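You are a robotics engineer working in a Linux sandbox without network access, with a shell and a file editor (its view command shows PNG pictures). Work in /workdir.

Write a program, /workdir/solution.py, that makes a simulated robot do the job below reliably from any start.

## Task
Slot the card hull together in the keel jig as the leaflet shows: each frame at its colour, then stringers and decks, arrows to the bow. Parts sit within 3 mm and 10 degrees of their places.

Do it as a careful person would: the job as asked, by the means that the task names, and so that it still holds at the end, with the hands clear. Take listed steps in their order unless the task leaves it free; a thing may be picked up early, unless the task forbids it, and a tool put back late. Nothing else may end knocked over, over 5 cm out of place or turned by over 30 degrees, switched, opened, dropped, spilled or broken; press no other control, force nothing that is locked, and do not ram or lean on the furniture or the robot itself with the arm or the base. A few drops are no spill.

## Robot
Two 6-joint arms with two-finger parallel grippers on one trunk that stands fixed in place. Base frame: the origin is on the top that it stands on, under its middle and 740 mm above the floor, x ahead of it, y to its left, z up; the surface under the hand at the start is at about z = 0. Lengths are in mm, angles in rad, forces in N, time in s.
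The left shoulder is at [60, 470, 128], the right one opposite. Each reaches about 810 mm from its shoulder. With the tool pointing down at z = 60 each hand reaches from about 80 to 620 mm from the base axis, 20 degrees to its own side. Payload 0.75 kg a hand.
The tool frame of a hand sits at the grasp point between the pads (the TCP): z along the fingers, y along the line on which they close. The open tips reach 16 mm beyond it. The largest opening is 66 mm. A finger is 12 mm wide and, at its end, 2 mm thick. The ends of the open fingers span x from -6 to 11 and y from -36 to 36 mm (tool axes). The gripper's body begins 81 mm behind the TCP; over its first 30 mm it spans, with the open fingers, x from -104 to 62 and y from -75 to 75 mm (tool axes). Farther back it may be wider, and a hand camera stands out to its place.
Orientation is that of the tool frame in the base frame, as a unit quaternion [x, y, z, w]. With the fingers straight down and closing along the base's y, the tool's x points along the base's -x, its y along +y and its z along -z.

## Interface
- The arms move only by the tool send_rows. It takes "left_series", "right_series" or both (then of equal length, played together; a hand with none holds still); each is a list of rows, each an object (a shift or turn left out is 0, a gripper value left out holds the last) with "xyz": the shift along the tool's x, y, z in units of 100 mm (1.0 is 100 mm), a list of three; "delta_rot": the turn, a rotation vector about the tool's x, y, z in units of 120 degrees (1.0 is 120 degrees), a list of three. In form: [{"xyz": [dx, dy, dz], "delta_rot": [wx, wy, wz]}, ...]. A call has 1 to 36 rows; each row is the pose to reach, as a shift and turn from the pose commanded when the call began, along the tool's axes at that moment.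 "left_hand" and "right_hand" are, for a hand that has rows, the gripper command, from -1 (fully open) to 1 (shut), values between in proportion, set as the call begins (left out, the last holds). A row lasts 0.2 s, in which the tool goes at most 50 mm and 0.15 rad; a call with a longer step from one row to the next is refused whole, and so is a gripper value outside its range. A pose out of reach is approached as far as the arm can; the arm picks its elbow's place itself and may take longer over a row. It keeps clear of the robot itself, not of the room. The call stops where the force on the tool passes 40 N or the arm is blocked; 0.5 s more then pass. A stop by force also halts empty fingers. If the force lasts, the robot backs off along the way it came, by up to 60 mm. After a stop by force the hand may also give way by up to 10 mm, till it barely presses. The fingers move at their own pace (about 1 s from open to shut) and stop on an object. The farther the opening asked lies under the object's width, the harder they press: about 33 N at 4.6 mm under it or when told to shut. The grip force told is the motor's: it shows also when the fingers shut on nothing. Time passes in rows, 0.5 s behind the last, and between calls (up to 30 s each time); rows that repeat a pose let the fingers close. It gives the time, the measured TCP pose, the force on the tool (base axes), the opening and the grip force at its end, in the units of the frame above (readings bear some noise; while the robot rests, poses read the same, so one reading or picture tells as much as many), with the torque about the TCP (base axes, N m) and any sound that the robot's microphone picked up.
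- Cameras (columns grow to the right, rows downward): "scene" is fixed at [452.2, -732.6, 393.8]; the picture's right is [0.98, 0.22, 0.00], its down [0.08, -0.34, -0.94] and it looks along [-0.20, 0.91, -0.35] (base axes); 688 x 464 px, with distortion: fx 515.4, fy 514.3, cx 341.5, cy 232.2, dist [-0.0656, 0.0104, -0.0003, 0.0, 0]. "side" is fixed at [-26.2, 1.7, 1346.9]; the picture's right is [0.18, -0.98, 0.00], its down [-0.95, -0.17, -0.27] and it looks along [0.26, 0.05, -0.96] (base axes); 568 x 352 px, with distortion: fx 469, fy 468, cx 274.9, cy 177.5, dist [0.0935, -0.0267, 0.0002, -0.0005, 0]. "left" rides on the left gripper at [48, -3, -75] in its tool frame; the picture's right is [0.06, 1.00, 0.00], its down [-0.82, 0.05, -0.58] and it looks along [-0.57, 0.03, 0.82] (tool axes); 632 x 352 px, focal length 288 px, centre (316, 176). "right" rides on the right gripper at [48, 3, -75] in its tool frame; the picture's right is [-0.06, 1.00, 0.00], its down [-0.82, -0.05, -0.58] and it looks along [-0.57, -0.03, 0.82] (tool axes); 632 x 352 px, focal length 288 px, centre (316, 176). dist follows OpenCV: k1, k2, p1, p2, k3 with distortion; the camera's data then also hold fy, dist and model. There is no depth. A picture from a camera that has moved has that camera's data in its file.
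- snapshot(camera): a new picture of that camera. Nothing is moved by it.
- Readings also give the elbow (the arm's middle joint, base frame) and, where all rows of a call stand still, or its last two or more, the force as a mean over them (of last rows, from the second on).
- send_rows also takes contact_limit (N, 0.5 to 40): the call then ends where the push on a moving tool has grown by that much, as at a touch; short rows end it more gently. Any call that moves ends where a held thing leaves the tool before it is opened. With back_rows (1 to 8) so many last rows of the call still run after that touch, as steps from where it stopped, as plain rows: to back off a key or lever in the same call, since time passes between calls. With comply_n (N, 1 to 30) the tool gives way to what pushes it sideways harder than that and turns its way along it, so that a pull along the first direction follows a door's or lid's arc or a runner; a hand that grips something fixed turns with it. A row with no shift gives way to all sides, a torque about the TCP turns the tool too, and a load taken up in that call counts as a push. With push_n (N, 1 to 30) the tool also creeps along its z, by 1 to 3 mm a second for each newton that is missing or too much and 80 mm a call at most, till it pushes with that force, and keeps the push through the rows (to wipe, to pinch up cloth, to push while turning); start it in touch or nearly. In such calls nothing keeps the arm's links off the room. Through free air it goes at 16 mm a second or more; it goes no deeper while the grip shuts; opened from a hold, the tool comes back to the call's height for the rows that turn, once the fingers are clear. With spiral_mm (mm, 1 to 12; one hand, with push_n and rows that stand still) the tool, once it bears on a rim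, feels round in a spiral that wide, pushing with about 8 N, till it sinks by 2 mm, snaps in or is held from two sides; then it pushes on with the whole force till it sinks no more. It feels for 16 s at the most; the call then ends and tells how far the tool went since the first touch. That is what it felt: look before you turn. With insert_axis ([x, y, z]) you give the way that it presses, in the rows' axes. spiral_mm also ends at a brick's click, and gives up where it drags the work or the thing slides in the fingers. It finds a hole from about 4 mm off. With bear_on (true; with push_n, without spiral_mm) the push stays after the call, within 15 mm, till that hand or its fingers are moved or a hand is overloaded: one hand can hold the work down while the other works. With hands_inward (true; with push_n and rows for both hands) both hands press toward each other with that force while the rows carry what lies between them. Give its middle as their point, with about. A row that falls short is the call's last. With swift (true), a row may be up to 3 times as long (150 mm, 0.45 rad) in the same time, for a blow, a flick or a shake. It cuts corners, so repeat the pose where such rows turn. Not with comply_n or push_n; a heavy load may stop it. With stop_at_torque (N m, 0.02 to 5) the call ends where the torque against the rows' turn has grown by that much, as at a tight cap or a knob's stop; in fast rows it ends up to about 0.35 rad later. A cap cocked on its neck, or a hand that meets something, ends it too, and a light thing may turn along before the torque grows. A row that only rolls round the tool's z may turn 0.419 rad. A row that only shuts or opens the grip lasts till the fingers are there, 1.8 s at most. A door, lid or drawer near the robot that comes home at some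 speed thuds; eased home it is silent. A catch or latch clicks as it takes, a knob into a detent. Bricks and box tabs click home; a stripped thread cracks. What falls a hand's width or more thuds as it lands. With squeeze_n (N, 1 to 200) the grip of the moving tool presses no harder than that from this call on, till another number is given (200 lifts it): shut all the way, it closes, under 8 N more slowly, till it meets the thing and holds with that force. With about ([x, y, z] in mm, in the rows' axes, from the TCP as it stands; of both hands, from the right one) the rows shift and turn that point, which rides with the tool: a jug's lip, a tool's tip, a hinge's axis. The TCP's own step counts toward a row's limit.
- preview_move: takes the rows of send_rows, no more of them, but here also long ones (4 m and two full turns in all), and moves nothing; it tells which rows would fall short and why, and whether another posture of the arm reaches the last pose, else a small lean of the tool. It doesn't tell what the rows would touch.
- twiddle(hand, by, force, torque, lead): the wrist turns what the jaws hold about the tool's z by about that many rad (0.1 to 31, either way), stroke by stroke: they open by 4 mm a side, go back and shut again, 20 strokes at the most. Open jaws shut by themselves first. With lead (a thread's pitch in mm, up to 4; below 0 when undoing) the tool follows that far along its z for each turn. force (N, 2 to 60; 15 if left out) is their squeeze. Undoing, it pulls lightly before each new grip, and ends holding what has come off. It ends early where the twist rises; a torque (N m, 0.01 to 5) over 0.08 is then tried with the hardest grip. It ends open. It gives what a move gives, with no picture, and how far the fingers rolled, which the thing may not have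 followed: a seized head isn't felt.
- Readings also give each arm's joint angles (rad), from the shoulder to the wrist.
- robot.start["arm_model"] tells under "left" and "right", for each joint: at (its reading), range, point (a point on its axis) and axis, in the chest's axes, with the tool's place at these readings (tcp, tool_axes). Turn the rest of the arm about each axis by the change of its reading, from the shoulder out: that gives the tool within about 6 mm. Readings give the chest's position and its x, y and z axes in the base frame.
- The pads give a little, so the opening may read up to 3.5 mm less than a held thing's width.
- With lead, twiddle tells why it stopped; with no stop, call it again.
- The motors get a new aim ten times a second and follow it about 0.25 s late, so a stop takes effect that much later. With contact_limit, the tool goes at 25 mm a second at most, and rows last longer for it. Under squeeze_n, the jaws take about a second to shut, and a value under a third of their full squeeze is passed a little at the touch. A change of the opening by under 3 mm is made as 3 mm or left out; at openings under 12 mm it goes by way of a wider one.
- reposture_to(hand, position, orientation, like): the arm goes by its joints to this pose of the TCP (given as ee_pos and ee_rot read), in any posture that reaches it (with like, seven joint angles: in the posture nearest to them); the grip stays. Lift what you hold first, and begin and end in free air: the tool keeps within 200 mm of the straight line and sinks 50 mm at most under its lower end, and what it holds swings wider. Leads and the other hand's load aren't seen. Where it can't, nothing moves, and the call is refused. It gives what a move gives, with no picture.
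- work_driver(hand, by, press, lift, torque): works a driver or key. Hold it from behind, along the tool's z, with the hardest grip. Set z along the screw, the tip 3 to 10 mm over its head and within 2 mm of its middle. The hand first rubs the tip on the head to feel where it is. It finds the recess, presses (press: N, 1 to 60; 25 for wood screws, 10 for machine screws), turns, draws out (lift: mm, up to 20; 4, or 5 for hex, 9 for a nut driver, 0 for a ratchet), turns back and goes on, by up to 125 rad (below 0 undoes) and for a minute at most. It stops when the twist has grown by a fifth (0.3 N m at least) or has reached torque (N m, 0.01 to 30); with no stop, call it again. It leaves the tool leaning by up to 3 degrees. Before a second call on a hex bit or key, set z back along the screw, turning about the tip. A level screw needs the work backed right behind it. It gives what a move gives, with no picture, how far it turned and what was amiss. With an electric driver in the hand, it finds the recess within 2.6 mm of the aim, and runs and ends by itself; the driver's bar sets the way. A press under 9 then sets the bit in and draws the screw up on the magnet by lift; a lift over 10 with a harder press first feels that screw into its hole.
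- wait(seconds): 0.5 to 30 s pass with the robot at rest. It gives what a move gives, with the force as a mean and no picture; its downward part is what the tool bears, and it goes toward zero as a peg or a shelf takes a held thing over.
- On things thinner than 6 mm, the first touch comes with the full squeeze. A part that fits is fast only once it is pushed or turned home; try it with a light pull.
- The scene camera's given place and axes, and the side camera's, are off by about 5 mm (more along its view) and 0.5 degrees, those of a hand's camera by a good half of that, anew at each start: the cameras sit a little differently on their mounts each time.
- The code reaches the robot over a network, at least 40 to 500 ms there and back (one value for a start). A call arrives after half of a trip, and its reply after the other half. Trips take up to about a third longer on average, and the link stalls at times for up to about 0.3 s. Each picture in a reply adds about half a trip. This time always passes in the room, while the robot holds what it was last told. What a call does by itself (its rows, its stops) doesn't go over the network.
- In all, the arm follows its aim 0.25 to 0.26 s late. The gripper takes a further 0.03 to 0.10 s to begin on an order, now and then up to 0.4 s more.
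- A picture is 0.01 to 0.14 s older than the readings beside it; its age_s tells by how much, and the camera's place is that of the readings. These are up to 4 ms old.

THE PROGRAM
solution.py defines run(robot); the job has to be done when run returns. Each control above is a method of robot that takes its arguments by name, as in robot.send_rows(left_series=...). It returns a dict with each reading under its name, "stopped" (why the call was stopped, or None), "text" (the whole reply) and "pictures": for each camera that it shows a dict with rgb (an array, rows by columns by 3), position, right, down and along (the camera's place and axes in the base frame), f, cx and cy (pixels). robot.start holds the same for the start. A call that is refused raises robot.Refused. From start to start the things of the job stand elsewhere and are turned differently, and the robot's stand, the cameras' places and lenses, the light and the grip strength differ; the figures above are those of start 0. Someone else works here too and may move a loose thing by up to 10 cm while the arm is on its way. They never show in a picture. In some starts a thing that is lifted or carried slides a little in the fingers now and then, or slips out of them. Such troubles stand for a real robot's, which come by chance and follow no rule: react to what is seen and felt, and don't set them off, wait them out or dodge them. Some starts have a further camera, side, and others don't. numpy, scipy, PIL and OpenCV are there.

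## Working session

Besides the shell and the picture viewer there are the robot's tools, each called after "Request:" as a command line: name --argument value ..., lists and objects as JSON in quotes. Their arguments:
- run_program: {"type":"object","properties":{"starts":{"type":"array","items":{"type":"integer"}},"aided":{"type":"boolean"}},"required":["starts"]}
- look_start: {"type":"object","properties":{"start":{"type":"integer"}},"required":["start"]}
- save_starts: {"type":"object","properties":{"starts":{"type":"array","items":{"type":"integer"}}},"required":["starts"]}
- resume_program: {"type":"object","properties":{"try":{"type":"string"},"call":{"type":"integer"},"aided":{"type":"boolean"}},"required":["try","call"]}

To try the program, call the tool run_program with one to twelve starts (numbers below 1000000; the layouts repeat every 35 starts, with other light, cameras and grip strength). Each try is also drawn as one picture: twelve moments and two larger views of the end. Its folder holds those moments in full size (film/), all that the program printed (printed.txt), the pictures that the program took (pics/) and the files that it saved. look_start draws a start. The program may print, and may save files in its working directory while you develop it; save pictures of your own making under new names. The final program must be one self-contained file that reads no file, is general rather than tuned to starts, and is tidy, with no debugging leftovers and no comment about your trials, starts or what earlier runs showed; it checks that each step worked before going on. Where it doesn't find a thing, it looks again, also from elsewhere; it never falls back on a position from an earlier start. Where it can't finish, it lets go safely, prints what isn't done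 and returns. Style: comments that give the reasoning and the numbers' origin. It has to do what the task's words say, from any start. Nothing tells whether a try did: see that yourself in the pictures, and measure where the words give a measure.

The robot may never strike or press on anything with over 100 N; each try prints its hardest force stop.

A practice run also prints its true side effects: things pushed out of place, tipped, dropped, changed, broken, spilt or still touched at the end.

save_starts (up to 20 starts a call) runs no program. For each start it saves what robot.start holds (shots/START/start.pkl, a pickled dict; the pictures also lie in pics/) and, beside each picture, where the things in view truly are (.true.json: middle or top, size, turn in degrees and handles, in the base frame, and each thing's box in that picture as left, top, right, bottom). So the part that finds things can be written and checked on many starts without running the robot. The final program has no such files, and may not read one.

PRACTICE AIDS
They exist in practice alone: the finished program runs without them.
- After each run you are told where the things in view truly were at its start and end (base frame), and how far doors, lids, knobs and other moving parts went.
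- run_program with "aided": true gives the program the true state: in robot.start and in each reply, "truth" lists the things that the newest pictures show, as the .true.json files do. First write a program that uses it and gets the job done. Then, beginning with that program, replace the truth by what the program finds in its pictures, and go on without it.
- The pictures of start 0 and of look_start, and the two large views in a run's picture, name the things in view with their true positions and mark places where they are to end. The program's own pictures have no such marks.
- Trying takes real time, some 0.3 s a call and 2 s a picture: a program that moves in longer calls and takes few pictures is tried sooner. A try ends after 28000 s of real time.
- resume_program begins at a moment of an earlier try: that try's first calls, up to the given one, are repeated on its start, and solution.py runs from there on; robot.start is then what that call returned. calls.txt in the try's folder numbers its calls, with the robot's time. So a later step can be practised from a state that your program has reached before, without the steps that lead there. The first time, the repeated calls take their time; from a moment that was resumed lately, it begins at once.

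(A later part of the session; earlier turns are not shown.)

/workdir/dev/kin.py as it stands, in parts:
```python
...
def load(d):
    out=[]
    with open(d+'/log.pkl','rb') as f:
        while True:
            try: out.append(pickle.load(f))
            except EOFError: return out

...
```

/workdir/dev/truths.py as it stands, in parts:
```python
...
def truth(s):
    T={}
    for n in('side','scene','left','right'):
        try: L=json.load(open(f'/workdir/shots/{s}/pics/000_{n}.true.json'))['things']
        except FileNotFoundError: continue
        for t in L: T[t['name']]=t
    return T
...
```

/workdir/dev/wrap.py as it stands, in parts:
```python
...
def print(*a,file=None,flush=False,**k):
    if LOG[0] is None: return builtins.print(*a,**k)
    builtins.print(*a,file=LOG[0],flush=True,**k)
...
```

```bash
cd /workdir; cat -n src/j_job.py | cut -c3- | sed -n 1,230p
```

```text
   1	
   2	
   3	# ---------------------------------------------------------------- the job
   4	
   5	# Points to look down on, in the base frame, that between them show all of the table that the arms reach.
   6	SURVEY = [(x, y * side) for side in (1, -1) for x, y in ((370, 330), (140, 260), (170, 60), (330, 480), (480, 200))]
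   7	
   8	
   9	def gap(part, goal):
  10	    """How far the part's key points are beside those of a goal, and how far over them."""
  11	    miss = carry(part.place, part.keys) - carry(goal, part.keys)
  12	    return norm(miss[:, :2], axis=1).max(), miss[:, 2].max()
  13	
  14	
  15	def on_table(points):
  16	    """Which points lie where a part of this kit can be: another kit has the table from y = -420 on."""
  17	    return (np.abs(points[:, :2] - (-100, 100)) < (380, 530)).all(1)
  18	
  19	
  20	class Job(Rig):
  21	    def __init__(self, robot):
  22	        super().__init__(robot)
  23	        self.keel = Keel(self.world)
  24	        self.frames = [Frame(self.world, colour) for colour in FRAMES]
  25	        self.stringers = [Stringer(self.world, 'far', 22), Stringer(self.world, 'near', -22)]
  26	        self.decks = [Deck(self.world, name) for name in DECKS]
  27	        self.parts = self.world.parts  # in the leaflet's order
  28	        self.failures = []             # the poses of the tool at which an arm did not get on
  29	
  30	    def seat(self, part, height=0.0):
  31	        """Where a part belongs, or its way there at some height.
  32	
  33	        The keel comes in from the bow, where its raked stem has room: the stern stop leaves it only 0.6.
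  34	        """
  35	        if part is self.keel:
  36	            return shift(0, np.clip(height / 4, 0, 4), height) @ KEEL_SEAT
  37	        return raised(self.keel.place @ part.seat, height)
  38	
  39	    def seated(self, part, slack=0.0):
  40	        """A part that has caught stands at least 4 too high; the pictures tell heights to about 0.5."""
  41	        if part.anchor is None or self.keel.anchor is None:
  42	            return False
  43	        beside, over = gap(part, self.seat(part))
  44	        return beside < part.leeway + slack and over < 1.8 + max(slack, 0)
  45	
  46	    def ceiling(self):
  47	        """The height for the lowest point of what is carried. The arms keep it to about 7."""
  48	        return 15 + (KNOB_TOP if self.decks[0].holder is self.keel else HULL_TOP)
  49	
  50	    def carried(self, hand, place, grasp):
  51	        """The tool that holds a part by a grasp over a place, at the height for carrying."""
  52	        return aloft(hand, place @ grasp, self.ceiling() - place[2, 3])
  53	
  54	    def stations(self, hand, places, grasp):
  55	        """The poses of the tool in its work at some places: down there, just clear, and carrying."""
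  56	        for place in places:
  57	            yield from (place @ grasp, raised(place @ grasp, 25))
  58	            yield self.carried(hand, place, grasp)
  59	
  60	    def nearest(self, point):
  61	        return self.hands[bool(carry(inv(self.world.base()[0]), point)[1] < 0)]
  62	
  63	    # ------------------------------------------------------------ finding things
  64	
  65	    def begin(self):
  66	        """Finds the cameras' mounts, the bench, and what stands in the rack and the rests."""
  67	        world, pictures = self.world, {name: Picture(data) for name, data in self.robot.start['pictures'].items()}
  68	        for hand in self.hands:
  69	            hand.mount = mount_from_fingers(pictures[hand.name], hand.mount, hand.opening)
  70	        self.keel.put(KEEL_REST, spread((0.3, 3, 0.1), (0.1, 1, 0.1)))
  71	        shapes = [frame.shape for frame in self.frames]
  72	        for frame, slot in zip(self.frames, RACK_SLOTS):  # as yet they only hide what is behind them
  73	            frame.shape = Shape().screen(frame_shape('blue').corners).done()
  74	            frame.put(slot, SNUG)
  75	        world.see([(pictures['scene'], FixedCamera(world, pictures['scene']))], far=True)
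  76	        views = [(pictures[hand.name], hand) for hand in self.hands]
  77	        for height in (200, 280, None):
  78	            colours = all([world.see([view], far=True) for view in views]) and rack_colours(world, views, self.frames)
  79	            if colours or not height:
  80	                break
  81	            for hand in self.hands:
  82	                self.stand_by(hand, np.array([0, 80 * hand.side, height - 120]), [-45 * hand.side])
  83	            views = [self.view(hand) for hand in self.hands]
  84	        for frame, shape in zip(self.frames, shapes):
  85	            frame.shape, frame.anchor = shape, None
  86	        if not colours:
  87	            raise Trouble('the cameras do not make out the rack')
  88	        for colour, frame in zip(FRAMES, self.frames):
  89	            frame.put(RACK_SLOTS[colours.index(colour)], SNUG)
  90	        for stringer, rest in zip(self.stringers, STRINGER_RESTS):
  91	            stringer.put(rest, spread((0.3, 5, 0.1), (0.1, 1, 0.1)))
  92	        for part in [self.keel] + self.frames + self.stringers:
  93	            part.rest = part.place[2, 3]
  94	
  95	    def make_out(self, view, part, within=on_table):
  96	        """Seeks a loose part in a picture: its colour tells where, its outline and its arrow which way round."""
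  97	        found, score = spot(self.world, *view, part, within)
  98	        if score < 0.15:
  99	            return False
 100	        guesses = [(found @ spin, LOOSE) for spin in [part.spun(yaw) for yaw in (0, 180, 90, -90)] + [turn(z=180)]]
 101	        # A deck taken for another, or the wrong way round, has up to half of its edges borne out.
 102	        if self.world.seek([view], part, guesses, least=0.6, enough=1):
 103	            self.heed_arrow([view], part)
 104	            return True
 105	        part.hint = found if score > 0.45 else part.hint
 106	        return False
 107	
 108	    def heed_arrow(self, views, part):
 109	        """Turns a deck's model round if its arrow shows at the other end, and tells if it did.
 110	
 111	        The middle deck's outline is the same both ways to within 1 mm.
 112	        """
 113	        if part not in self.decks:
 114	            return False
 115	        ahead, behind = ([c for view in views if (c := arrow_contrast(self.world, view, part, yaw)) is not None]
 116	                         for yaw in (0, 180))
 117	        if max(behind, default=0) < max(0.3, 2 * max(ahead, default=0)):
 118	            return False
 119	        part.put(part.own() @ part.spun(180), spread(0.5, 0.5))
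 120	        return True
 121	
 122	    def inspect(self, part):
 123	        """Looks closely where a part was last made out, and takes its pose if it is there or near by."""
 124	        for height in (220, 300, 220):
 125	            if part.anchor is not None:
 126	                part.lose()
 127	            middle = part.hint[:3, 3]
 128	            hand = self.nearest(middle)
 129	            self.overlook(hand, middle, height)
 130	            # Someone may have moved it by 100 mm; a deck's own half-length comes on top.
 131	            found = self.make_out(self.look(hand), part, lambda points: on_table(points) & (norm(points - middle, axis=1) < 170))
 132	            if found and height == 220 and norm(part.place[:2, 3] - middle[:2]) < 50:
 133	                return True
 134	        if part.anchor is None:
 135	            part.hint = None
 136	        return found
 137	
 138	    def locate(self, part):
 139	        """Finds a loose part: where it was last made out, else all over the table, from two heights."""
 140	        if part.anchor is not None:
 141	            part.lose()
 142	        base, last = self.world.base()[0], part.hint
 143	        points = [carry(base, (x, y, 0)) for x, y in SURVEY]
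 144	        if last is not None:
 145	            if self.inspect(part):
 146	                return
 147	            points.sort(key=lambda point: norm(point - last[:3, 3]))
 148	        for height, point in itertools.product((340, 260), points):
 149	            hand = self.nearest(point)
 150	            self.overlook(hand, point, height)
 151	            view = self.look(hand)
 152	            for each in self.parts:
 153	                if each.anchor is None and (each is part or each in self.decks):
 154	                    self.make_out(view, each)
 155	            if (part.anchor is not None or part.hint is not None) and self.inspect(part):
 156	                return
 157	        raise Trouble(f'the {part.name} is nowhere to be seen')
 158	
 159	    def watch(self, hand, part):
 160	        """Finds a held part with both cameras at once. It may have slid in the fingers at any time."""
 161	        guesses = [(part.own(), part.sliding(slack)) for slack in (2, 4, 8, 8)]
 162	        if not self.seek_at_hull(hand, part, guesses, carry(inv(part.own()), TIP)):
 163	            raise Trouble(f'the cameras do not make out the {part.name} in the hand')
 164	
 165	    def seek_at_hull(self, hand, part, guesses, about=(0, 0, 0)):
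 166	        """Finds a part, and the hull with it: that rolls by a degree or two in the jig, and its parts in it."""
 167	        views = [self.view(self.other(hand)), self.view(hand)]
 168	        if part is self.keel:
 169	            return self.world.seek(views, part, guesses, about)
 170	        self.keel.loosen(spread((0.1, 0.2, 0.03), (0.01, 0.5, 0.02)))
 171	        for rider in self.parts:
 172	            if rider.holder is self.keel:
 173	                rider.loosen(spread(0.05, 0.2))
 174	        found = self.world.seek(views, part, guesses, about, also=[self.keel])
 175	        if found and part.hand is None:
 176	            self.heed_arrow(views, part)
 177	        return found
 178	
 179	    # ------------------------------------------------------------ planning
 180	
 181	    def plan(self, part, places, spare_grips=()):
 182	        """The hand and the grasp that best suit all the places, and how well: 2 at best, 0 if none does."""
 183	        options = []
 184	        for hand, (grasp, merit) in itertools.product(self.hands, [*part.grips, *spare_grips]):
 185	            room = ease(hand, self.stations(hand, places, grasp))
 186	            merit = room + merit if room else 0.0
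 187	            for place, (arm, tool) in itertools.product(places, self.failures):
 188	                if arm is hand and norm(difference(tool, place @ grasp) / spread(20, 15)) < 1:
 189	                    merit /= 2
 190	            options.append((merit, hand, grasp))
 191	        return max(options, key=lambda option: option[0])
 192	
 193	    def choose(self, part):
 194	        """The hand and the grasp for a part, and the shelf if it is clearly better to hand it over."""
 195	        merit, *choice = *self.plan(part, [part.place, self.seat(part)]), None
 196	        for shelf in part.shelves() if merit < 1.55 else ():
 197	            first, hand, grasp = self.plan(part, [part.place, shelf], part.spare_grips)
 198	            both = min(first, self.plan(part, [shelf, self.seat(part)])[0]) if 0.85 * first > merit else 0
 199	            if 0.85 * both > merit:
 200	                merit, choice = 0.85 * both, (hand, grasp, shelf)
 201	        if not merit:
 202	            raise Trouble(f'no arm reaches the {part.name} and its place')
 203	        return choice
 204	
 205	    def clear_the_way(self, hand, part, grasp, places, anyway=False):
 206	        """Has the other hand watch the last of some places, from where it is clear of this hand's work there."""
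 207	        other, taken = self.other(hand), []
 208	        for tool in self.stations(hand, places, grasp):
 209	            q = hand.joints(tool)
 210	            taken += [balls(hand, tool, hand.q if q is None else q), balls_of(part, tool @ inv(grasp))]
 211	        if anyway or clearance(other, other.tool, other.q, taken) < 30:
 212	            # Only its ends tell where a long part is lengthwise, so the nearer one must show well.
 213	            end = max(carry(places[-1], part.keys), key=lambda point: point[1] * other.side)
 214	            self.stand_by(other, (places[-1][:3, 3] + end) / 2 + (0, 0, 30), part.facings, taken)
 215	
 216	    # ------------------------------------------------------------ handling
 217	
 218	    def bring(self, hand, part, goal, **how):
 219	        self.go(hand, goal @ inv(part.own()), **how)
 220	
 221	    def confirm(self, hand, part, slack):
 222	        """Makes sure with the hand's own camera that a part is still where it was."""
 223	        guesses = [(part.own(), spread((by, by, 0.3), (0.5, 0.5, by / 3))) for by in (slack, 3 * slack)]
 224	        views = [self.view(hand)]
 225	        if not self.world.seek(views, part, guesses):
 226	            part.lose()
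 227	            raise Trouble(f'the {part.name} is not where it was')
 228	        if self.heed_arrow(views, part):
 229	            raise Trouble(f'the {part.name} lies the other way round')
 230	
```

```bash
cd /workdir; cat -n src/j_job.py | cut -c3- | sed -n 231,450p; cat dev/wrap.py
```

```text
 231	    def reach_down(self, hand, part, grasp, height, **how):
 232	        try:
 233	            self.go(hand, raised(part.place @ grasp, height), **how)
 234	        except Trouble:
 235	            self.failures.append((hand, part.place @ grasp))
 236	            raise
 237	
 238	    def pick(self, hand, part, grasp):
 239	        part.across = int(np.abs(grasp[:3, 1]).argmax())
 240	        self.travel(hand, aloft(hand, part.place @ grasp, self.ceiling() - carry(part.place @ grasp, TIP)[2]), opening=66)
 241	        self.confirm(hand, part, 3)
 242	        self.reach_down(hand, part, grasp, 25, step=12, opening=part.width + 18)
 243	        self.confirm(hand, part, 1)
 244	        self.reach_down(hand, part, grasp, 0, step=8)
 245	        self.look(hand)
 246	        if self.world.support(part, unseen=1.0) < 0.25:
 247	            part.lose()
 248	            raise Trouble(f'the {part.name} is not between the fingers')
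 249	        for _ in range(3):
 250	            miss = inv(part.place @ grasp) @ hand.tool
 251	            if abs(miss[1, 3]) < 1.2 and norm(miss[:3, 3]) < 2:
 252	                break
 253	            self.reach_down(hand, part, grasp, 0, step=4)
 254	        part.source, held = part.place, inv(hand.tool) @ part.place
 255	        self.jaws(hand, 0, part.squeeze)
 256	        if not self.holds(hand, part):
 257	            part.lose()
 258	            raise Trouble(f'the fingers did not close on the {part.name}')
 259	        # The pads set the part square between them; in their plane it stays as it was.
 260	        normal = held[:3, part.across] * np.sign(held[1, part.across])
 261	        held = shift(*TIP) @ pose(rotation(np.cross(normal, (0, 1, 0)))) @ shift(*-TIP) @ held
 262	        held[1, 3] -= carry(held @ grasp, TIP)[1]
 263	        part.holder = hand
 264	        part.put(held, part.sliding(0.5), carry(inv(held), TIP))
 265	        self.go(hand, raised(hand.tool, 25), step=8, free=False)
 266	        self.rise(hand)
 267	
 268	    @staticmethod
 269	    def holds(hand, part):
 270	        """The pads give, so the opening reads about 1.3 under the width; empty fingers read 0."""
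 271	        return -3 < hand.opening - part.width < 2
 272	
 273	    def rise(self, hand):
 274	        """Takes a hand up till it and its load are over all that is on the bench."""
 275	        lowest = min([carry(hand.tool, TIP)[2] - 10] + [carry(part.place, part.shape.corners)[:, 2].min()
 276	                                                        for part in self.parts if part.holder is hand])
 277	        if lowest < self.ceiling() - 5:
 278	            self.go(hand, aloft(hand, hand.tool, self.ceiling() - lowest), step=14)
 279	
 280	    def feel_in(self, hand, part, height, sway):
 281	        """Takes a caught part off its edge and brings it down again with the wrist rocking by some mm."""
 282	        caught = gap(part, self.seat(part))[1]
 283	        reach = np.degrees(sway / 240)  # the part is 240 from the wrist
 284	        goals = [self.seat(part, caught + 2) @ inv(part.own())]
 285	        for k in range(28):
 286	            # It bears on with 4 mm at most. Three rates that don't divide each other visit all offsets.
 287	            goal = self.seat(part, max(height, caught + max(1 - k / 2, -4))) @ inv(part.own())
 288	            x, y, roll = reach * min(1, (k + 4) / 18) * np.sin(np.multiply((0.55, 0.8, 1.3), k))
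 289	            goals.append(rocked(goal, x, y, roll))
 290	        self.go(hand, *goals, goal, free=False)
 291	
 292	    def lower(self, hand, part, height, sway, aim):
 293	        """Takes a held part down the line of its seat, and tells if it got to that height over it."""
 294	        for caught in (False, True) if sway else (False,):
 295	            if caught:
 296	                self.feel_in(hand, part, height, sway)
 297	            self.bring(hand, part, aim @ self.seat(part, height), step=4, free=False)
 298	            # In free air the arm ends within 2 of its goal.
 299	            if gap(part, self.seat(part))[1] < max(height + 3.5, 1.8):
 300	                return True
 301	        return False
 302	
 303	    def set_in(self, hand, part):
 304	        over, aim = part.entry + 5, np.eye(4)
 305	        for sway in part.sways:
 306	            self.bring(hand, part, self.seat(part, over), step=6, free=False)
 307	            self.watch(hand, part)
 308	            if gap(part, self.seat(part, over))[0] > 1.5:
 309	                self.bring(hand, part, self.seat(part, over), step=4)
 310	            # The arm gives 1 mm to 2 N. So no step ends more than 7 beyond a throat, nor 2 beyond the seat.
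 311	            for height in [throat - 7 for throat in part.throats] + [-2]:
 312	                if not self.lower(hand, part, height, sway, aim):
 313	                    break
 314	            self.watch(hand, part)
 315	            if self.seated(part, slack=-0.6):
 316	                return
 317	            if not sway:  # about half of a miss comes again on the same way down
 318	                miss = np.mean(carry(part.place, part.keys) - carry(self.seat(part), part.keys), 0)
 319	                aim = shift(*np.clip(aim[:2, 3] - miss[:2] / 2, -1.2, 1.2))
 320	        if not self.seated(part):
 321	            raise Trouble(f'the {part.name} does not go in')
 322	
 323	    def let_go(self, hand, part, onto=None):
 324	        part.pass_to(onto, spread(1, 1.5))
 325	        self.jaws(hand, part.width + 12)
 326	        self.go(hand, raised(hand.tool, 15), step=8)
 327	        self.rise(hand)
 328	        if not self.seek_at_hull(hand, part, [(part.own(), spread(slack, slack)) for slack in (1, 3)]):
 329	            raise Trouble(f'the {part.name} is not where it was let go')
 330	
 331	    def set_down(self, hand, part, place):
 332	        """Sets a part down on a flat place or in a rest. Their cheeks are 18 high at most and guide it."""
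 333	        self.bring(hand, part, raised(place, 23), step=12)
 334	        attempt_to(self.watch, hand, part)
 335	        self.bring(hand, part, raised(place, 20), step=4)
 336	        self.bring(hand, part, raised(place, -1.5), step=4, free=False)
 337	        if gap(part, place)[1] > 4:
 338	            raise Trouble(f'the {part.name} does not come to rest')
 339	        part.rest = place[2, 3]
 340	        self.let_go(hand, part)
 341	
 342	    def fit_in(self, part):
 343	        """Takes a part from wherever it is to its seat, or as far as a shelf."""
 344	        if part.hand is None:
 345	            if part.anchor is None or (part in self.decks and part.holder is None):
 346	                self.locate(part)
 347	            hand, grasp, part.shelf = self.choose(part)
 348	            self.clear_the_way(hand, part, grasp, [part.place, self.bound_for(part)])
 349	            self.pick(hand, part, grasp)
 350	        hand, grasp, goal = part.hand, inv(part.own()), self.bound_for(part)
 351	        self.travel(hand, self.carried(hand, goal, grasp))
 352	        self.clear_the_way(hand, part, grasp, [goal], anyway=True)
 353	        self.watch(hand, part)
 354	        if part.shelf is None:
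 355	            self.set_in(hand, part)
 356	            self.let_go(hand, part, None if part is self.keel else self.keel)
 357	        else:
 358	            self.set_down(hand, part, goal)
 359	
 360	    def bound_for(self, part):
 361	        return self.seat(part) if part.shelf is None else part.shelf
 362	
 363	    def recover(self, part):
 364	        """Notes if the part is lost, and takes the hands up."""
 365	        if part.hand and not self.holds(part.hand, part):
 366	            part.lose()
 367	        for hand in self.hands:
 368	            if part.holder is not hand and hand.opening < part.width + 8:
 369	                self.jaws(hand, part.width + 12)
 370	            self.rise(hand)
 371	
 372	    def put_back(self, part):
 373	        """Sets a part that is still held down where it was taken from."""
 374	        hand, grasp = part.hand, inv(part.own())
 375	        self.failures.append((hand, self.bound_for(part) @ grasp))
 376	        self.rise(hand)
 377	        attempt_to(self.clear_the_way, hand, part, grasp, [part.place, part.source], True)
 378	        self.travel(hand, self.carried(hand, part.source, grasp))
 379	        self.set_down(hand, part, part.source)
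 380	
 381	    def see_to(self, part):
 382	        """Goes on till a part is in its seat. After two failures with one grasp it is taken anew."""
 383	        failed = False
 384	        for _ in range(10):
 385	            if part.hand is None and self.seated(part):
 386	                return
 387	            again, failed = failed and part.hand, not attempt_to(self.fit_in, part)
 388	            if failed:
 389	                attempt_to(self.recover, part)
 390	                if again and part.hand and not attempt_to(self.put_back, part):
 391	                    attempt_to(self.recover, part)
 392	        if part.hand or not self.seated(part):
 393	            raise Trouble(f'the {part.name} cannot be put in its place')
 394	
 395	    def review(self, parts):
 396	        """Looks at some parts from both ends of the hull, as setting in one may have pushed another."""
 397	        for hand in self.hands:
 398	            self.stand_by(hand, carry(self.keel.place, (0, 100 * hand.side - 30, 60)), [-30 * hand.side])
 399	        views = [self.view(hand) for hand in self.hands]
 400	        for part in parts:
 401	            if not self.world.seek(views, part, [(part.own(), spread(by, by)) for by in (1.5, 4)], also=[self.keel]):
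 402	                print(f'The {part.name} does not show well in the hull.')
 403	
 404	    def astray(self, parts):
 405	        """Those that are clearly not in place: the review sees them from farther off than the work did."""
 406	        return [part for part in parts if part.hand or not self.seated(part, slack=0.7)]
 407	
 408	    def build(self):
 409	        self.begin()
 410	        for part in [self.keel] + self.frames:
 411	            self.see_to(part)
 412	        for stage in (self.stringers, self.decks):
 413	            for _ in range(4):
 414	                for part in self.astray(stage):
 415	                    self.see_to(part)
 416	                attempt_to(self.review, stage)
 417	                if not self.astray(stage):
 418	                    break
 419	
 420	    def finish(self):
 421	        """Empties and clears the hands, whatever came before, and tells how the job stands."""
 422	        for part, _ in itertools.product(self.parts, range(3)):
 423	            if part.hand:
 424	                attempt_to(self.put_back, part)
 425	        for step, hand in itertools.product((self.rise, self.withdraw), self.hands):
 426	            if all(part.hand is not hand for part in self.parts):  # the fingers open on the way
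 427	                attempt_to(step, hand)
 428	        missing = ', '.join(part.name for part in self.astray(self.parts))
 429	        print(f'Not in place: {missing}.' if missing else 'The hull is built.')
 430	
 431	
 432	def attempt_to(step, *arguments):
 433	    """Tells if a step worked, and prints why if it didn't."""
 434	    try:
 435	        step(*arguments)
 436	    except Trouble as trouble:
 437	        print(f'A step failed: {trouble}.')
 438	        return False
 439	    return True
 440	
 441	
 442	def run(robot):
 443	    job = Job(robot)
 444	    attempt_to(job.build)
 445	    job.finish()
"""Development wrapper: logs, overlays, checkpoints."""
import sys, time, pickle, os, traceback, glob
import numpy as np, cv2
from kin import Log
np.set_printoptions(suppress=True, linewidth=220, precision=1)
import builtins
def print(*a,file=None,flush=False,**k):
    if LOG[0] is None: return builtins.print(*a,**k)
    builtins.print(*a,file=LOG[0],flush=True,**k)
LOG=[None]
def overlay(H,picture,world,viewer,sc=2):
    found=world.measure([(picture,viewer)],world.bodies(),world.covariance,3)
    im=cv2.resize(np.ascontiguousarray(picture.rgb[:,:,::-1]),None,fx=sc,fy=sc,interpolation=cv2.INTER_CUBIC)
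    for f in found:
        r,w=H.match(f['offsets'],f['weights'],0.8)
        for p,n,k in zip(f['pixels'],f['normals'],w):
            c=(0,255,0) if k>0.5 else (255,0,255)
            t=np.array([n[1],-n[0]])*1.2; a=((p+t+0.5)*sc-0.5)*16; b=((p-t+0.5)*sc-0.5)*16
            cv2.line(im,tuple(a.astype(int).tolist()),tuple(b.astype(int).tolist()),c,1,cv2.LINE_AA,4)
    return im
def d6(H,a,b):
    d=H.difference(a,b); return np.r_[d[:3],np.degrees(d[3:])]
def plain(v): return isinstance(v,(np.ndarray,float,int,bool,type(None),str))
def state_of(job):
    w=job.world
    return dict(x=w.x.copy(),cov=w.covariance.copy(),stand=w.stand,
        hands=[{k:v for k,v in vars(h).items() if plain(v) and k!='cache'} for h in job.hands],
        parts=[(dict(anchor=p.anchor,hint=p.hint,rest=p.rest,source=p.source,shelf=p.shelf,across=p.across),p.holder and p.holder.name) for p in job.parts])
def restore(job,s):
    w=job.world; w.x=s['x'].copy(); w.covariance=s['cov'].copy(); w.stand=s['stand']
    for h,d in zip(job.hands,s['hands']): vars(h).update(d); h.cache=None
    for p,(d,hn) in zip(job.parts,s['parts']):
        d={k:v for k,v in d.items() if k!='seat'}; vars(p).update(d); p.holder=next((h for h in job.hands+job.parts if h.name==hn),None)
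def instrument(H, save=True):
    S=dict(t=0,n=0,pic=0,deep=0)
    call0=H.Rig.call
    def call(self,control,**k):
        S['job']=self
        r=call0(self,control,**k); S['t']=r['time']; S['n']+=1; S['r']=r
        if r['stopped'] or 'out of reach' in r['text']: print('   !!',control,r['stopped'] or 'out of reach')
        for line in r['text'].split('\n'):
            if 'sound' in line or 'thud' in line or 'click' in line: print('   !!',line[:200])
        return r
    H.Rig.call=call
    follow0=H.Rig.follow
    def follow(self,hand,path,*a,**k):
        w=self.world; want=w.base()[0]@hand.chain.forward(path[-1]+w.x[hand.zeros])[0]@H.nudge(w.x[hand.wander])
        try: follow0(self,hand,path,*a,**k)
        finally:
            print(f"  {S['t']:6.1f} c{S['n']+S['pic']} {hand.name[0]} {len(path):2} to {want[:3,3]} miss {d6(H,want,hand.tool)} open {hand.opening} grip {S['r'][hand.name+'_grip_force']} F {np.round(S['r'][hand.name+'_force'])}")
    H.Rig.follow=follow
    view0=H.Rig.view
    def view(self,hand):
        S['pic']+=1; S['job']=self; v=view0(self,hand); v[0].no=S['pic']; return v
    H.Rig.view=view
    def tally(w,b): return ' '.join(f"{f['support']:.2f}/{len(f['rows'])}" for f in w.edges if f['body'] is b)
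    def where(b):
        d=d6(H,S['job'].seat(b),b.place)
        return f"off {d}" if np.linalg.norm(d[:2])<30 else f"at {b.place[:3,3]} {H.heading(b.place):.1f}"
    def keep(w,views):
        if save:
            os.makedirs('ov',exist_ok=True)
            for p,v in views: cv2.imwrite(f"ov/{getattr(p,'no',0):03}_{getattr(v,'name','fixed')}.jpg",overlay(H,p,w,v),[1,85])
    see0=H.World.see
    def see(self,views,doubtful=(),far=False):
        before=[v.camera()[0] for p,v in views]; B=[(b,b.own()) for b in doubtful]; t0=time.process_time()
        ok=see0(self,views,doubtful,far)
        msg=f"      see {' '.join(str(getattr(p,'no',0))+getattr(v,'name','fixed')[0] for p,v in views)} {'' if ok else 'FAILED '}{tally(self,self.bench)} {time.process_time()-t0:.1f}s"
        for (p,v),c in zip(views,before):
            if hasattr(v,'mount'): d=d6(H,c@H.inv(v.mount),v.tool); msg+=f" ({np.linalg.norm(d[:3]):.1f} {np.linalg.norm(d[3:]):.1f})"
        for b,o in B: msg+=f" | {b.name.split()[0]} {tally(self,b)} by {d6(H,np.eye(4),H.inv(o)@b.own())} {where(b)}" if b is B[-1][0] else f" | hull {d6(H,H.KEEL_SEAT,b.place)[[0,1,2,4]]}"
        print(msg)
        if not S['deep']: keep(self,views)
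        return ok
    H.World.see=see
    seek0=H.World.seek
    def seek(self,views,part,guesses,*a,**k):
        if save: S['log'].note('seek',dict(no=[getattr(p,'no',0) for p,v in views],part=part.name,guesses=guesses,a=a,state=state_of(S['job']))) if len(views) else 0
        S['deep']+=1
        try: ok=seek0(self,views,part,guesses,*a,**k)
        finally: S['deep']-=1
        if not ok: print('      SEEK FAILED',part.name)
        elif k.get('enough'): print('      -> ',where(part))
        keep(self,views); return ok
    H.World.seek=seek
    spot0=H.spot
    def spot(world,picture,viewer,part,within,*a,**k):
        m,sc=spot0(world,picture,viewer,part,within,*a,**k)
        print(f"      spot {part.name} {sc:.2f}",*(() if m is None else (m[:3,3],round(H.heading(m))))); return m,sc
    H.Job.build.__globals__['spot']=spot
    arrow0=H.Job.heed_arrow
    def arrow(self,views,part):
        if part in self.decks: print('      arrow',[[None if (c:=H.arrow_contrast(self.world,v,part,y)) is None else round(float(c),2) for y in (0,180)] for v in views])
        r=arrow0(self,views,part)
        if r: print('      TURNED ROUND')
        return r
    H.Job.heed_arrow=arrow
    for name in 'review set_down pick set_in let_go fit_in locate inspect pass_on feel_in recover finish retrieve hand_over lay_down press put_back'.split():
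        if hasattr(H.Job,name):
            def mk(f,name):
                def g(self,*a,**k):
                    S['job']=self
                    if name in('fit_in','set_in','recover','locate') and save and S['n']:
                        os.makedirs('ck',exist_ok=True); pickle.dump((state_of(self),dict(S,job=None,log=None,r=None)),open(f"ck/{S['n']+S['pic']}.pkl",'wb'))
                    print(name.upper(),f"[c{S['n']+S['pic']}]",*[getattr(x,'name','') for x in a],*[f"grasp {H.carry(x,H.TIP)} z {x[:3,2].round(2).tolist()}" for x in a if isinstance(x,np.ndarray) and x.shape==(4,4)],flush=True)
                    return f(self,*a,**k)
                return g
            setattr(H.Job,name,mk(getattr(H.Job,name),name))
    init0=H.Trouble.__init__
    def init(self,*a): print('TROUBLE',*a); init0(self,*a)
    H.Trouble.__init__=init
    return S
def main(H,robot):
    LOG[0]=open('log.txt','w'); S=instrument(H); t0=time.time(); c0=time.process_time(); log=S['log']=Log(robot)
    try:
        if robot.start['time']>0.5:   # resumed: /workdir/dev/resume.txt names the folder and the call
            folder,call=open('/workdir/dev/resume.txt').read().split()[:2]
            now=log.start; log.start=pickle.load(open(f'{folder}/log.pkl','rb'))[2]
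            if log.start['time']>0.5: log.start=pickle.load(open(f'{folder}/first.pkl','rb'))
            pickle.dump(log.start,open('first.pkl','wb'))
            st,s=pickle.load(open(f'{folder}/ck/{call}.pkl','rb')); S.update(t=s['t'],n=s['n'],pic=s['pic'])
            def begin(job):
                restore(job,st); S['job']=job
                for p in job.parts[1:]:
                    if p.holder is None and job.seated(p): p.pass_to(job.keel,H.spread(.2,.4))
                if os.path.exists('/workdir/dev/trial.py'): exec(open('/workdir/dev/trial.py').read(),dict(vars(H),job=job,S=S,robot=log))
            H.Job.begin=begin
        elif os.path.exists('/workdir/dev/trial0.py'):
            job=S['job']=H.Job(log); job.begin(); exec(open('/workdir/dev/trial0.py').read(),dict(vars(H),job=job,S=S,robot=log)); raise SystemExit
        H.run(log)
    except SystemExit: pass
    except Exception: traceback.print_exc(file=sys.stdout); traceback.print_exc(file=LOG[0])
    job=S['job']; B=H.inv(job.world.base()[0])
    for p in job.parts:
        if p.anchor is not None:
            c=p.shape.corners; print('END',p.name,H.carry(B@p.place,(c.min(0)+c.max(0))/2),'off',d6(H,job.seat(p),p.place))
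    builtins.print('real',round(time.time()-t0),'cpu',round(time.process_time()-c0),'sim',S['t'])
```

```bash
cd /workdir; cat dev/st.py; python3 dev/st.py runs/013_* runs/014_* runs/015_* 2>&1 | cut -c1-260; cat dev/rep.py
```

```text
import sys,re,os,numpy as np
for f in sys.argv[1:]:
    p=f+'/log.txt' if os.path.exists(f+'/log.txt') else f+'/printed.txt'
    held=None; n={}; out=[]; part=None; sup=[]
    for l in open(p):
        if l.startswith('PICK'): held=1; part=' '.join(l.split()[3:5])
        if l.startswith('LET_GO'): held=None
        if l.startswith('SET_IN'): held=2
        m=re.search(r'see (\d+)[lr] \d+[lr].*by \[(.*?)\]',l)
        if m and held:
            v=np.array(m[2].split(),float)
            if held==2: n[part]=n.get(part,0)+.5
            if abs(v[:3]).max()>2.2 or abs(v[3:]).max()>3: out.append(f'{part}@{m[1]}{"*" if held==1 else ""} {v.tolist()}')
    print(f,{k:int(v) for k,v in n.items() if v>1})
    for o in out: print('     ',o)
runs/013_start0 {'near stringer': 3, 'bow deck': 2, 'fore deck': 5, 'stern deck': 2}
      keel grasp@4* [-0.4, 0.6, -8.9, 0.3, 0.1, -0.1]
      near stringer@135 [-0.1, -3.0, -0.2, 0.0, 0.2, -0.1]
      bow deck@159* [-0.0, 0.3, -4.3, 0.4, -0.2, -0.1]
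      fore deck@191 [-0.1, 1.2, 1.9, 5.4, 0.3, 0.6]
runs/013_start1 {'keel grasp': 2, 'orange frame': 2, 'bow deck': 2, 'stern deck': 2}
      keel grasp@8 [-0.2, -1.2, 4.8, -2.2, 0.3, 0.0]
runs/013_start11 {'orange frame': 2, 'yellow frame': 2, 'stern deck': 2}
runs/013_start12 {'fore deck': 3, 'stern deck': 2}
      fore deck@168 [-0.0, -0.8, 1.1, -4.7, 0.1, 0.0]
runs/013_start17 {}
      keel grasp@4* [0.1, 3.6, 0.7, -1.1, 0.4, 0.3]
      red frame@15* [-0.5, 0.2, 3.1, 0.1, 0.1, 0.2]
runs/013_start2 {'keel grasp': 3}
      keel grasp@8 [-0.6, -0.8, 3.8, -1.7, 0.9, -0.0]
      keel grasp@12 [-0.2, -1.3, 5.0, -2.2, 0.1, -0.1]
runs/013_start29 {}
runs/013_start3 {'orange frame': 2}
runs/013_start30 {'orange frame': 2, 'fore deck': 4, 'middle deck': 2}
      black frame@103* [-1.2, -0.2, 3.4, -0.2, -0.3, -0.3]
      near stringer@125* [-0.1, 4.9, 1.0, -0.2, 0.0, -0.0]
runs/013_start32 {'purple frame': 4}
runs/013_start5 {'red frame': 2, 'fore deck': 3, 'stern deck': 2}
      bow deck@152* [-0.2, 2.5, 0.5, 0.6, 0.1, 0.2]
runs/013_start7 {'orange frame': 2, 'fore deck': 2, 'middle deck': 6}
      fore deck@168 [-0.0, 1.0, 0.5, 4.2, 0.1, -0.2]
      middle deck@184 [0.0, -1.6, 1.7, -6.5, -0.1, -0.1]
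      middle deck@186 [-0.0, -0.6, 0.3, -3.1, 0.1, -0.0]
      stern deck@212* [0.1, 0.9, -0.7, -4.0, -0.2, -0.3]
      stern deck@212* [0.1, -1.7, 1.1, -15.2, -0.3, -0.1]
      stern deck@212* [0.1, -2.7, 0.7, -16.6, -0.5, -0.7]
      stern deck@212* [0.0, -3.2, 0.8, -17.0, -0.4, -0.8]
runs/014_start35 {'bow deck': 4, 'fore deck': 2, 'middle deck': 4}
      near stringer@145* [0.0, -3.7, 0.2, 0.2, -0.1, 0.1]
runs/014_start64 {'far stringer': 2, 'bow deck': 4, 'fore deck': 2, 'middle deck': 2, 'stern deck': 4}
      bow deck@179* [-0.1, 0.4, -2.7, 0.5, 0.0, -0.0]
      bow deck@183 [-0.2, 0.7, 2.9, 1.0, 0.6, 0.1]
runs/014_start67 {'orange frame': 1, 'far stringer': 3, 'middle deck': 4, 'stern deck': 3}
      keel grasp@4* [-0.5, 1.6, -4.3, 2.2, 0.2, -0.3]
      keel grasp@4* [-0.3, 3.2, -7.1, 4.7, 0.1, -0.1]
      teal frame@68* [-2.7, -0.5, -2.4, -0.5, 3.3, -0.2]
      middle deck@224 [-0.0, -0.9, 2.9, -0.7, 0.1, -0.1]
      stern deck@254 [-0.0, -1.1, 1.6, -5.3, 0.2, -0.0]
runs/014_start9 {'red frame': 3, 'orange frame': 5, 'far stringer': 2, 'bow deck': 2, 'fore deck': 4}
      red frame@160* [2.5, -0.1, 0.1, -0.2, -1.5, 0.5]
      fore deck@246 [-0.1, 0.9, 0.5, 4.1, 0.2, 0.1]
      stern deck@270* [0.0, 0.3, -2.9, 1.8, -0.0, 0.2]
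runs/015_start10 {'keel grasp': 3, 'far stringer': 2, 'bow deck': 2, 'fore deck': 2, 'stern deck': 2}
runs/015_start14 {'near stringer': 3, 'bow deck': 4, 'fore deck': 3, 'middle deck': 4}
      black frame@121* [-3.9, -0.1, 1.0, -0.1, 0.1, 0.1]
      bow deck@181* [-0.2, -3.2, -2.4, -0.6, 0.4, -0.0]
runs/015_start15 {'orange frame': 2, 'far stringer': 2, 'bow deck': 4, 'fore deck': 3, 'middle deck': 2, 'stern deck': 3}
      red frame@15* [3.8, -0.2, 1.1, -0.2, -0.2, 0.1]
      fore deck@216 [0.1, 1.0, 0.5, 3.7, -0.2, 0.1]
runs/015_start16 {'keel grasp': 1, 'far stringer': 2, 'fore deck': 4, 'middle deck': 4, 'stern deck': 4}
      fore deck@193 [-0.1, -0.8, 0.2, -4.1, 0.2, 0.1]
      middle deck@222 [0.1, -1.2, 0.2, -4.8, -0.2, 0.0]
      middle deck@224 [0.0, -0.7, 0.2, -3.6, -0.2, -0.0]
runs/015_start18 {'far stringer': 3, 'bow deck': 3, 'fore deck': 3, 'middle deck': 3}
runs/015_start19 {'orange frame': 2, 'far stringer': 4, 'bow deck': 4, 'middle deck': 2}
runs/015_start20 {'near stringer': 3}
      keel grasp@4* [0.3, 1.2, -8.5, 1.5, 0.0, 0.2]
runs/015_start21 {'keel grasp': 1, 'orange frame': 1, 'bow deck': 4, 'fore deck': 2}
runs/015_start22 {'near stringer': 2, 'fore deck': 2}
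runs/015_start4 {'keel grasp': 3, 'near stringer': 4, 'stern deck': 4}
      keel grasp@8 [0.3, -0.5, 2.4, -1.1, -0.2, 0.0]
runs/015_start6 {'far stringer': 4}
      red frame@15* [0.7, -0.1, 2.5, -0.0, -0.5, 0.1]
runs/015_start8 {'far stringer': 3, 'near stringer': 2, 'bow deck': 3, 'fore deck': 2, 'stern deck': 2}
      far stringer@164* [-0.1, 2.4, -1.0, -0.4, 0.0, -0.1]
      far stringer@164* [-0.1, 2.7, -1.1, -0.4, -0.1, -0.1]
      far stringer@164* [-0.2, 2.5, -1.2, -0.3, 0.1, -0.0]
      bow deck@184* [0.0, 1.7, -6.7, 1.8, 0.2, -0.1]
# replay helpers
import sys; sys.path.insert(0,'/workdir/dev')
import hull as H, wrap, pickle, numpy as np, cv2, os
from hull import *
from kin import load
class Run:
    def __init__(s,folder):
        s.folder=folder; s.L=L=load(folder); s.start=L[0][2]
        if s.start['time']>0.5: s.start=pickle.load(open(folder+'/first.pkl','rb'))
        s.snaps=[r['pictures'][k['camera']] for n,k,r in L if n=='snapshot']; s.names=[k['camera'] for n,k,r in L if n=='snapshot']
        s.seeks=[r for n,k,r in L if n=='note' and k=='seek']
        s.off=0
        if L[0][2]['time']>0.5 and s.seeks:
            k=0
            for n,kk,r in L:
                if n=='snapshot': k+=1
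                if n=='note' and kk=='seek': s.off=max(r['no'])-k; break
        class R: start=s.start
        s.job=Job(R)
    def setup(s,seek):
        wrap.restore(s.job,seek['state']); J=s.job
        views=[(Picture(s.snaps[i-1-s.off]),next(h for h in J.hands if h.name==s.names[i-1-s.off])) for i in seek['no']]
        return J,views,next(p for p in J.parts if p.name==seek['part'])
def d6(a,b): return wrap.d6(H,a,b)
```

```bash
cd /workdir; cat dev/truths.py; python3 - <<'E'
import json,glob
for s in range(35):
    d={}
    for f in glob.glob(f'shots/{s}/pics/*.true.json'):
        j=json.load(open(f))
        L=j if isinstance(j,list) else j.get('things',j)
        for t in (L if isinstance(L,list) else L.values()):
            d[t['name']]=t
    if s==0: print(list(d), d[[k for k in d if 'deck' in k][0]])
    print(s,[(k.split()[0],[round(v) for v in (t.get('middle') or t.get('top'))[:2]]) for k,t in d.items() if 'deck' in k or k in('keel',)])
E
```

```text
import json,numpy as np
def truth(s):
    T={}
    for n in('side','scene','left','right'):
        try: L=json.load(open(f'/workdir/shots/{s}/pics/000_{n}.true.json'))['things']
        except FileNotFoundError: continue
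        for t in L: T[t['name']]=t
    return T
if __name__=='__main__':
    for s in range(35):
        T=truth(s); o=np.array(T['black frame']['centre'][:2])
        print(s,o,*[f"{d} {(np.array(T[d+' deck']['centre'][:2])-o).astype(int)} {T[d+' deck']['yaw']:.0f}" if d+' deck' in T else d+' ?' for d in('bow','fore','middle','stern')],sep=' | ')
['keel', 'red frame', 'orange frame', 'yellow frame', 'green frame', 'teal frame', 'blue frame', 'purple frame', 'pink frame', 'black frame', 'stringer', 'bow deck', 'fore deck', 'middle deck', 'stern deck'] {'name': 'bow deck', 'centre': [378.0, -201.0, 10.0], 'size': [104.0, 63.0, 19.0], 'yaw': -116.0, 'tilt': 0, 'foot_top_z': [0.0, 19.0], 'box': [0, 59, 39, 91]}Traceback (most recent call last):
  File "<stdin>", line 10, in <module>
TypeError: 'NoneType' object is not subscriptable
```

```bash
cd /workdir; python3 - <<'E'
import sys; sys.path.insert(0,'dev')
from truths import *
for s in range(35):
    T=truth(s)
    print(s,'keel',T['keel']['centre'][:2],*[f"{d} {np.array(T[d+' deck']['centre'][:2]).astype(int)} {T[d+' deck']['yaw']:.0f}" if d+' deck' in T else d+' ?' for d in('bow','fore','middle','stern')],sep=' | ')
E
grep -n "c5[2-4][0-9]" runs/015_start22/log.txt | cut -c1-230 | head -40; grep -n -B3 -A6 "left the tool" runs/015_start22/log.txt | cut -c1-250 | head -40
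```

```text
0 | keel | [523.0, 75.0] | bow [ 378 -201] -116 | fore [395 367] 103 | middle [ 161 -228] 58 | stern [110 288] 93
1 | keel | [523.0, 75.0] | bow [ 433 -274] -73 | fore [378 323] 158 | middle [ 102 -114] 140 | stern [146 270] -74
2 | keel | [523.0, 25.0] | bow [ 284 -304] -78 | fore [474 383] 86 | middle [ 94 -96] 78 | stern [187 273] -9
3 | keel | [473.0, 25.0] | bow [ 415 -253] -90 | fore [422 339] -13 | middle [ 202 -298] 104 | stern [168 317] 33
4 | keel | [523.0, 25.0] | bow [ 448 -270] -53 | fore [412 283] -25 | middle [  80 -116] 60 | stern [205 283] 50
5 | keel | [473.0, 75.0] | bow [ 357 -222] 157 | fore [377 471] -110 | middle [ 153 -208] -66 | stern [149 327] 8
6 | keel | [473.0, 25.0] | bow [ 327 -238] -56 | fore [361 383] 96 | middle [ 135 -231] 111 | stern [193 359] 145
7 | keel | [523.0, 75.0] | bow [ 322 -189] 73 | fore [392 401] 84 | middle [160 -92] 93 | stern [218 418] -43
8 | keel | [523.0, 25.0] | bow [ 379 -231] -100 | fore [380 399] 47 | middle [ 114 -262] 72 | stern [123 239] 126
9 | keel | [473.0, 25.0] | bow [ 373 -280] 114 | fore [283 355] 72 | middle [ 138 -257] 74 | stern [119 285] -108
10 | keel | [473.0, 25.0] | bow [ 295 -239] -173 | fore [352 346] -52 | middle [  98 -274] 138 | stern [ 86 300] -25
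11 | keel | [523.0, 125.0] | bow [ 432 -119] -126 | fore [398 387] 173 | middle [ 148 -145] 6 | stern [208 389] 137
12 | keel | [473.0, 125.0] | bow [ 303 -178] -148 | fore [311 435] 38 | middle [ 102 -146] -148 | stern [ 25 232] 151
13 | keel | [473.0, 75.0] | bow [ 295 -247] 78 | fore [271 407] -32 | middle [ 138 -271] -72 | stern [115 129] 46
14 | keel | [473.0, 25.0] | bow [ 347 -299] 59 | fore [465 348] -23 | middle [  87 -269] 120 | stern [110 294] 114
15 | keel | [523.0, 75.0] | bow [ 469 -247] -128 | fore [378 386] 30 | middle [ 289 -251] 67 | stern [139 255] -167
16 | keel | [473.0, 25.0] | bow [ 351 -228] 67 | fore [382 304] -56 | middle [ 145 -245] 89 | stern [ 89 240] 52
17 | keel | [473.0, 25.0] | bow [ 193 -243] -139 | fore [425 398] -74 | middle [  69 -141] 92 | stern [ 92 267] -127
18 | keel | [473.0, 25.0] | bow [ 370 -261] 144 | fore [395 329] -58 | middle [ 119 -274] -27 | stern [165 328] -5
19 | keel | [523.0, 25.0] | bow [ 439 -219] -70 | fore [458 331] 96 | middle [ 109 -260] -88 | stern [248 319] -138
20 | keel | [473.0, 25.0] | bow [ 243 -325] -32 | fore [389 333] 72 | middle [  78 -223] 0 | stern [101 281] 165
21 | keel | [523.0, 25.0] | bow [ 352 -294] -106 | fore [379 403] 160 | middle [  59 -151] 52 | stern [110 291] -91
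22 | keel | [523.0, 75.0] | bow [ 427 -163] -22 | fore [387 351] 27 | middle [ 104 -167] 152 | stern [207 486] 149
23 | keel | [523.0, 75.0] | bow [ 372 -227] 79 | fore [359 332] 105 | middle [ 134 -202] -93 | stern [157 261] -85
24 | keel | [473.0, 25.0] | bow [ 374 -218] -29 | fore [340 439] -41 | middle [ 206 -278] 52 | stern [ 49 307] 69
25 | keel | [523.0, 25.0] | bow [ 365 -282] -57 | fore [492 364] -139 | middle [ 196 -296] -13 | stern [251 322] 64
26 | keel | [473.0, 125.0] | bow [ 431 -179] 148 | fore [341 413] -173 | middle [  78 -128] 125 | stern [ 21 216] 110
27 | keel | [523.0, 25.0] | bow [ 369 -236] -142 | fore [425 283] -179 | middle [ 170 -114] 53 | stern [171 329] 64
28 | keel | [473.0, 125.0] | bow [ 257 -171] -141 | fore [241 428] -175 | middle [  98 -141] 76 | stern [ 66 299] -89
29 | keel | [523.0, 25.0] | bow [ 368 -293] 12 | fore [354 350] 113 | middle [ 206 -307] 140 | stern [144 310] 4
30 | keel | [473.0, 75.0] | bow [ 472 -245] 167 | fore [333 458] -111 | middle [ 240 -221] -99 | stern [ 79 268] 103
31 | keel | [523.0, 75.0] | bow [ 423 -235] -128 | fore [409 358] -60 | middle [ 182 -245] 65 | stern [255 394] 92
32 | keel | [473.0, 25.0] | bow [ 354 -195] -1 | fore [435 345] -170 | middle [  24 -270] -37 | stern [ 91 325] -176
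33 | keel | [473.0, 25.0] | bow [ 378 -288] 168 | fore [431 330] -74 | middle [ 181 -266] -105 | stern [109 227] -76
34 | keel | [523.0, 75.0] | bow [ 348 -202] 55 | fore [411 400] -12 | middle [ 120 -149] 154 | stern [124 176] 1
652:LET_GO [c521] right middle deck keel
653:   837.5 c522 r  6 to [-117.8  -57.1   89.3] miss [-0.3  0.2 -0.9  0.  -0.1 -0.2] open 36.3 grip 0.0 F [ 6. 15.  2.]
654:   839.1 c523 r  3 to [-118.1  -56.9  103.4] miss [-0.2 -0.  -1.1 -0.3  0.1  0.1] open 36.3 grip 0.1 F [ 0.  2. -8.]
655:   840.6 c524 r  3 to [-118.4  -56.9  125.8] miss [-0.3 -0.3 -0.7 -0.  -0.  -0. ] open 36.3 grip 0.1 F [ 0.  1. -7.]
658:FIT_IN [c526] stern deck
659:LOCATE [c526] stern deck
660:INSPECT [c526] stern deck
661:   853.5 c528 l 40 to [-110.1  344.8  150.7] miss [-0.1 -0.4 -1.5 -0.1  0.3 -0.4] open 66.0 grip 0.1 F [12. -6.  2.]
671:   857.6 c530 r 11 to [-114.3 -277.3  212.3] miss [-1.4 -1.4  0.4 -0.1 -0.3  0.1] open 66.0 grip 0.0 F [ 9. 10.  2.]
672:PICK [c530] left stern deck  grasp [ 0.  10.   8.5] z [-0.0, -0.34, -0.94]
673:   865.5 c531 l 31 to [-162.2  406.3  113.7] miss [-0.   0.4 -0.9  0.   0.2  0.4] open 66.0 grip 0.0 F [12. -1.  1.]
676:   868.5 c533 l  7 to [-162.4  406.2   47.3] miss [ 0.8 -0.5 -0.1  0.1 -0.   0.3] open 42.0 grip 0.1 F [1. 1. 8.]
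679:   870.7 c535 l  5 to [-162.4  406.1   22.3] miss [-0.   0.3 -1.   0.1  0.1  0.1] open 42.0 grip 0.0 F [-0.  0.  8.]
681:   873.1 c537 l  6 to [-162.8  406.3   20.8] miss [ 0.7 -0.3  0.2 -0.1 -0.1 -0.2] open 23.2 grip 12.2 F [-4. -0.  2.]
682:   875.1 c538 l  5 to [-162.   405.9   45.9] miss [ 1.3 -0.4 -1.3 -0.1  0.1 -0.1] open 23.2 grip 12.1 F [  1.  -0. -12.]
683:   877.3 c539 l  7 to [-160.7  405.6  123.7] miss [ 0.8  0.  -1.1 -0.3 -0.1 -0.2] open 23.4 grip 11.8 F [  2.  -0. -11.]
686:   883.5 c540 l 26 to [-118.3 -135.6  120.7] miss [-2.  27.1  0.3 -0.  -0.1 -5.5] open 0.0 grip 0.1 F [  6. -12.   3.]
687:RECOVER [c540] stern deck
688:   886.5 c542 l  6 to [-120.3 -108.5  121. ] miss [-0.7  1.1  0.1  0.3  0.1 -0.1] open 36.0 grip 0.0 F [  5. -11.  -3.]
689:FIT_IN [c542] stern deck
690:LOCATE [c542] stern deck
691:INSPECT [c542] stern deck
692:   892.3 c543 l 23 to [-123.   229.8  215.4] miss [-2.   0.5  0.5  0.1 -0.1  0.1] open 66.0 grip 0.0 F [ 9. -9.  5.]
693:   894.2 c544 r  6 to [-118.  -166.6  238.5] miss [ 1.4 -0.5 -4.4 -0.2  0.2 -0.1] open 66.0 grip 0.1 F [ -7. -14.  -8.]
702:   897.7 c546 r  7 to [-118.  -278.8  331.6] miss [ 0.2 -0.3 -1.9 -0.4  0.3  0. ] open 66.0 grip 0.1 F [ 8. 10.  7.]
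705:   900.6 c548 r  7 to [-118.  -166.6  238.5] miss [ 0.7 -0.4 -3.8 -0.3  0.4 -0.4] open 66.0 grip 0.1 F [ -8. -15.  -9.]
681-   873.1 c537 l  6 to [-162.8  406.3   20.8] miss [ 0.7 -0.3  0.2 -0.1 -0.1 -0.2] open 23.2 grip 12.2 F [-4. -0.  2.]
682-   875.1 c538 l  5 to [-162.   405.9   45.9] miss [ 1.3 -0.4 -1.3 -0.1  0.1 -0.1] open 23.2 grip 12.1 F [  1.  -0. -12.]
683-   877.3 c539 l  7 to [-160.7  405.6  123.7] miss [ 0.8  0.  -1.1 -0.3 -0.1 -0.2] open 23.4 grip 11.8 F [  2.  -0. -11.]
684:   !! send_rows stopped in row 24 (left hand): the held thing left the tool; the commanded pose is now the measured one
685:TROUBLE the left arm stopped: stopped in row 24 (left hand): the held thing left the tool; the commanded pose is now the measured one
686-   883.5 c540 l 26 to [-118.3 -135.6  120.7] miss [-2.  27.1  0.3 -0.  -0.1 -5.5] open 0.0 grip 0.1 F [  6. -12.   3.]
687-RECOVER [c540] stern deck
688-   886.5 c542 l  6 to [-120.3 -108.5  121. ] miss [-0.7  1.1  0.1  0.3  0.1 -0.1] open 36.0 grip 0.0 F [  5. -11.  -3.]
689-FIT_IN [c542] stern deck
690-LOCATE [c542] stern deck
691-INSPECT [c542] stern deck
```

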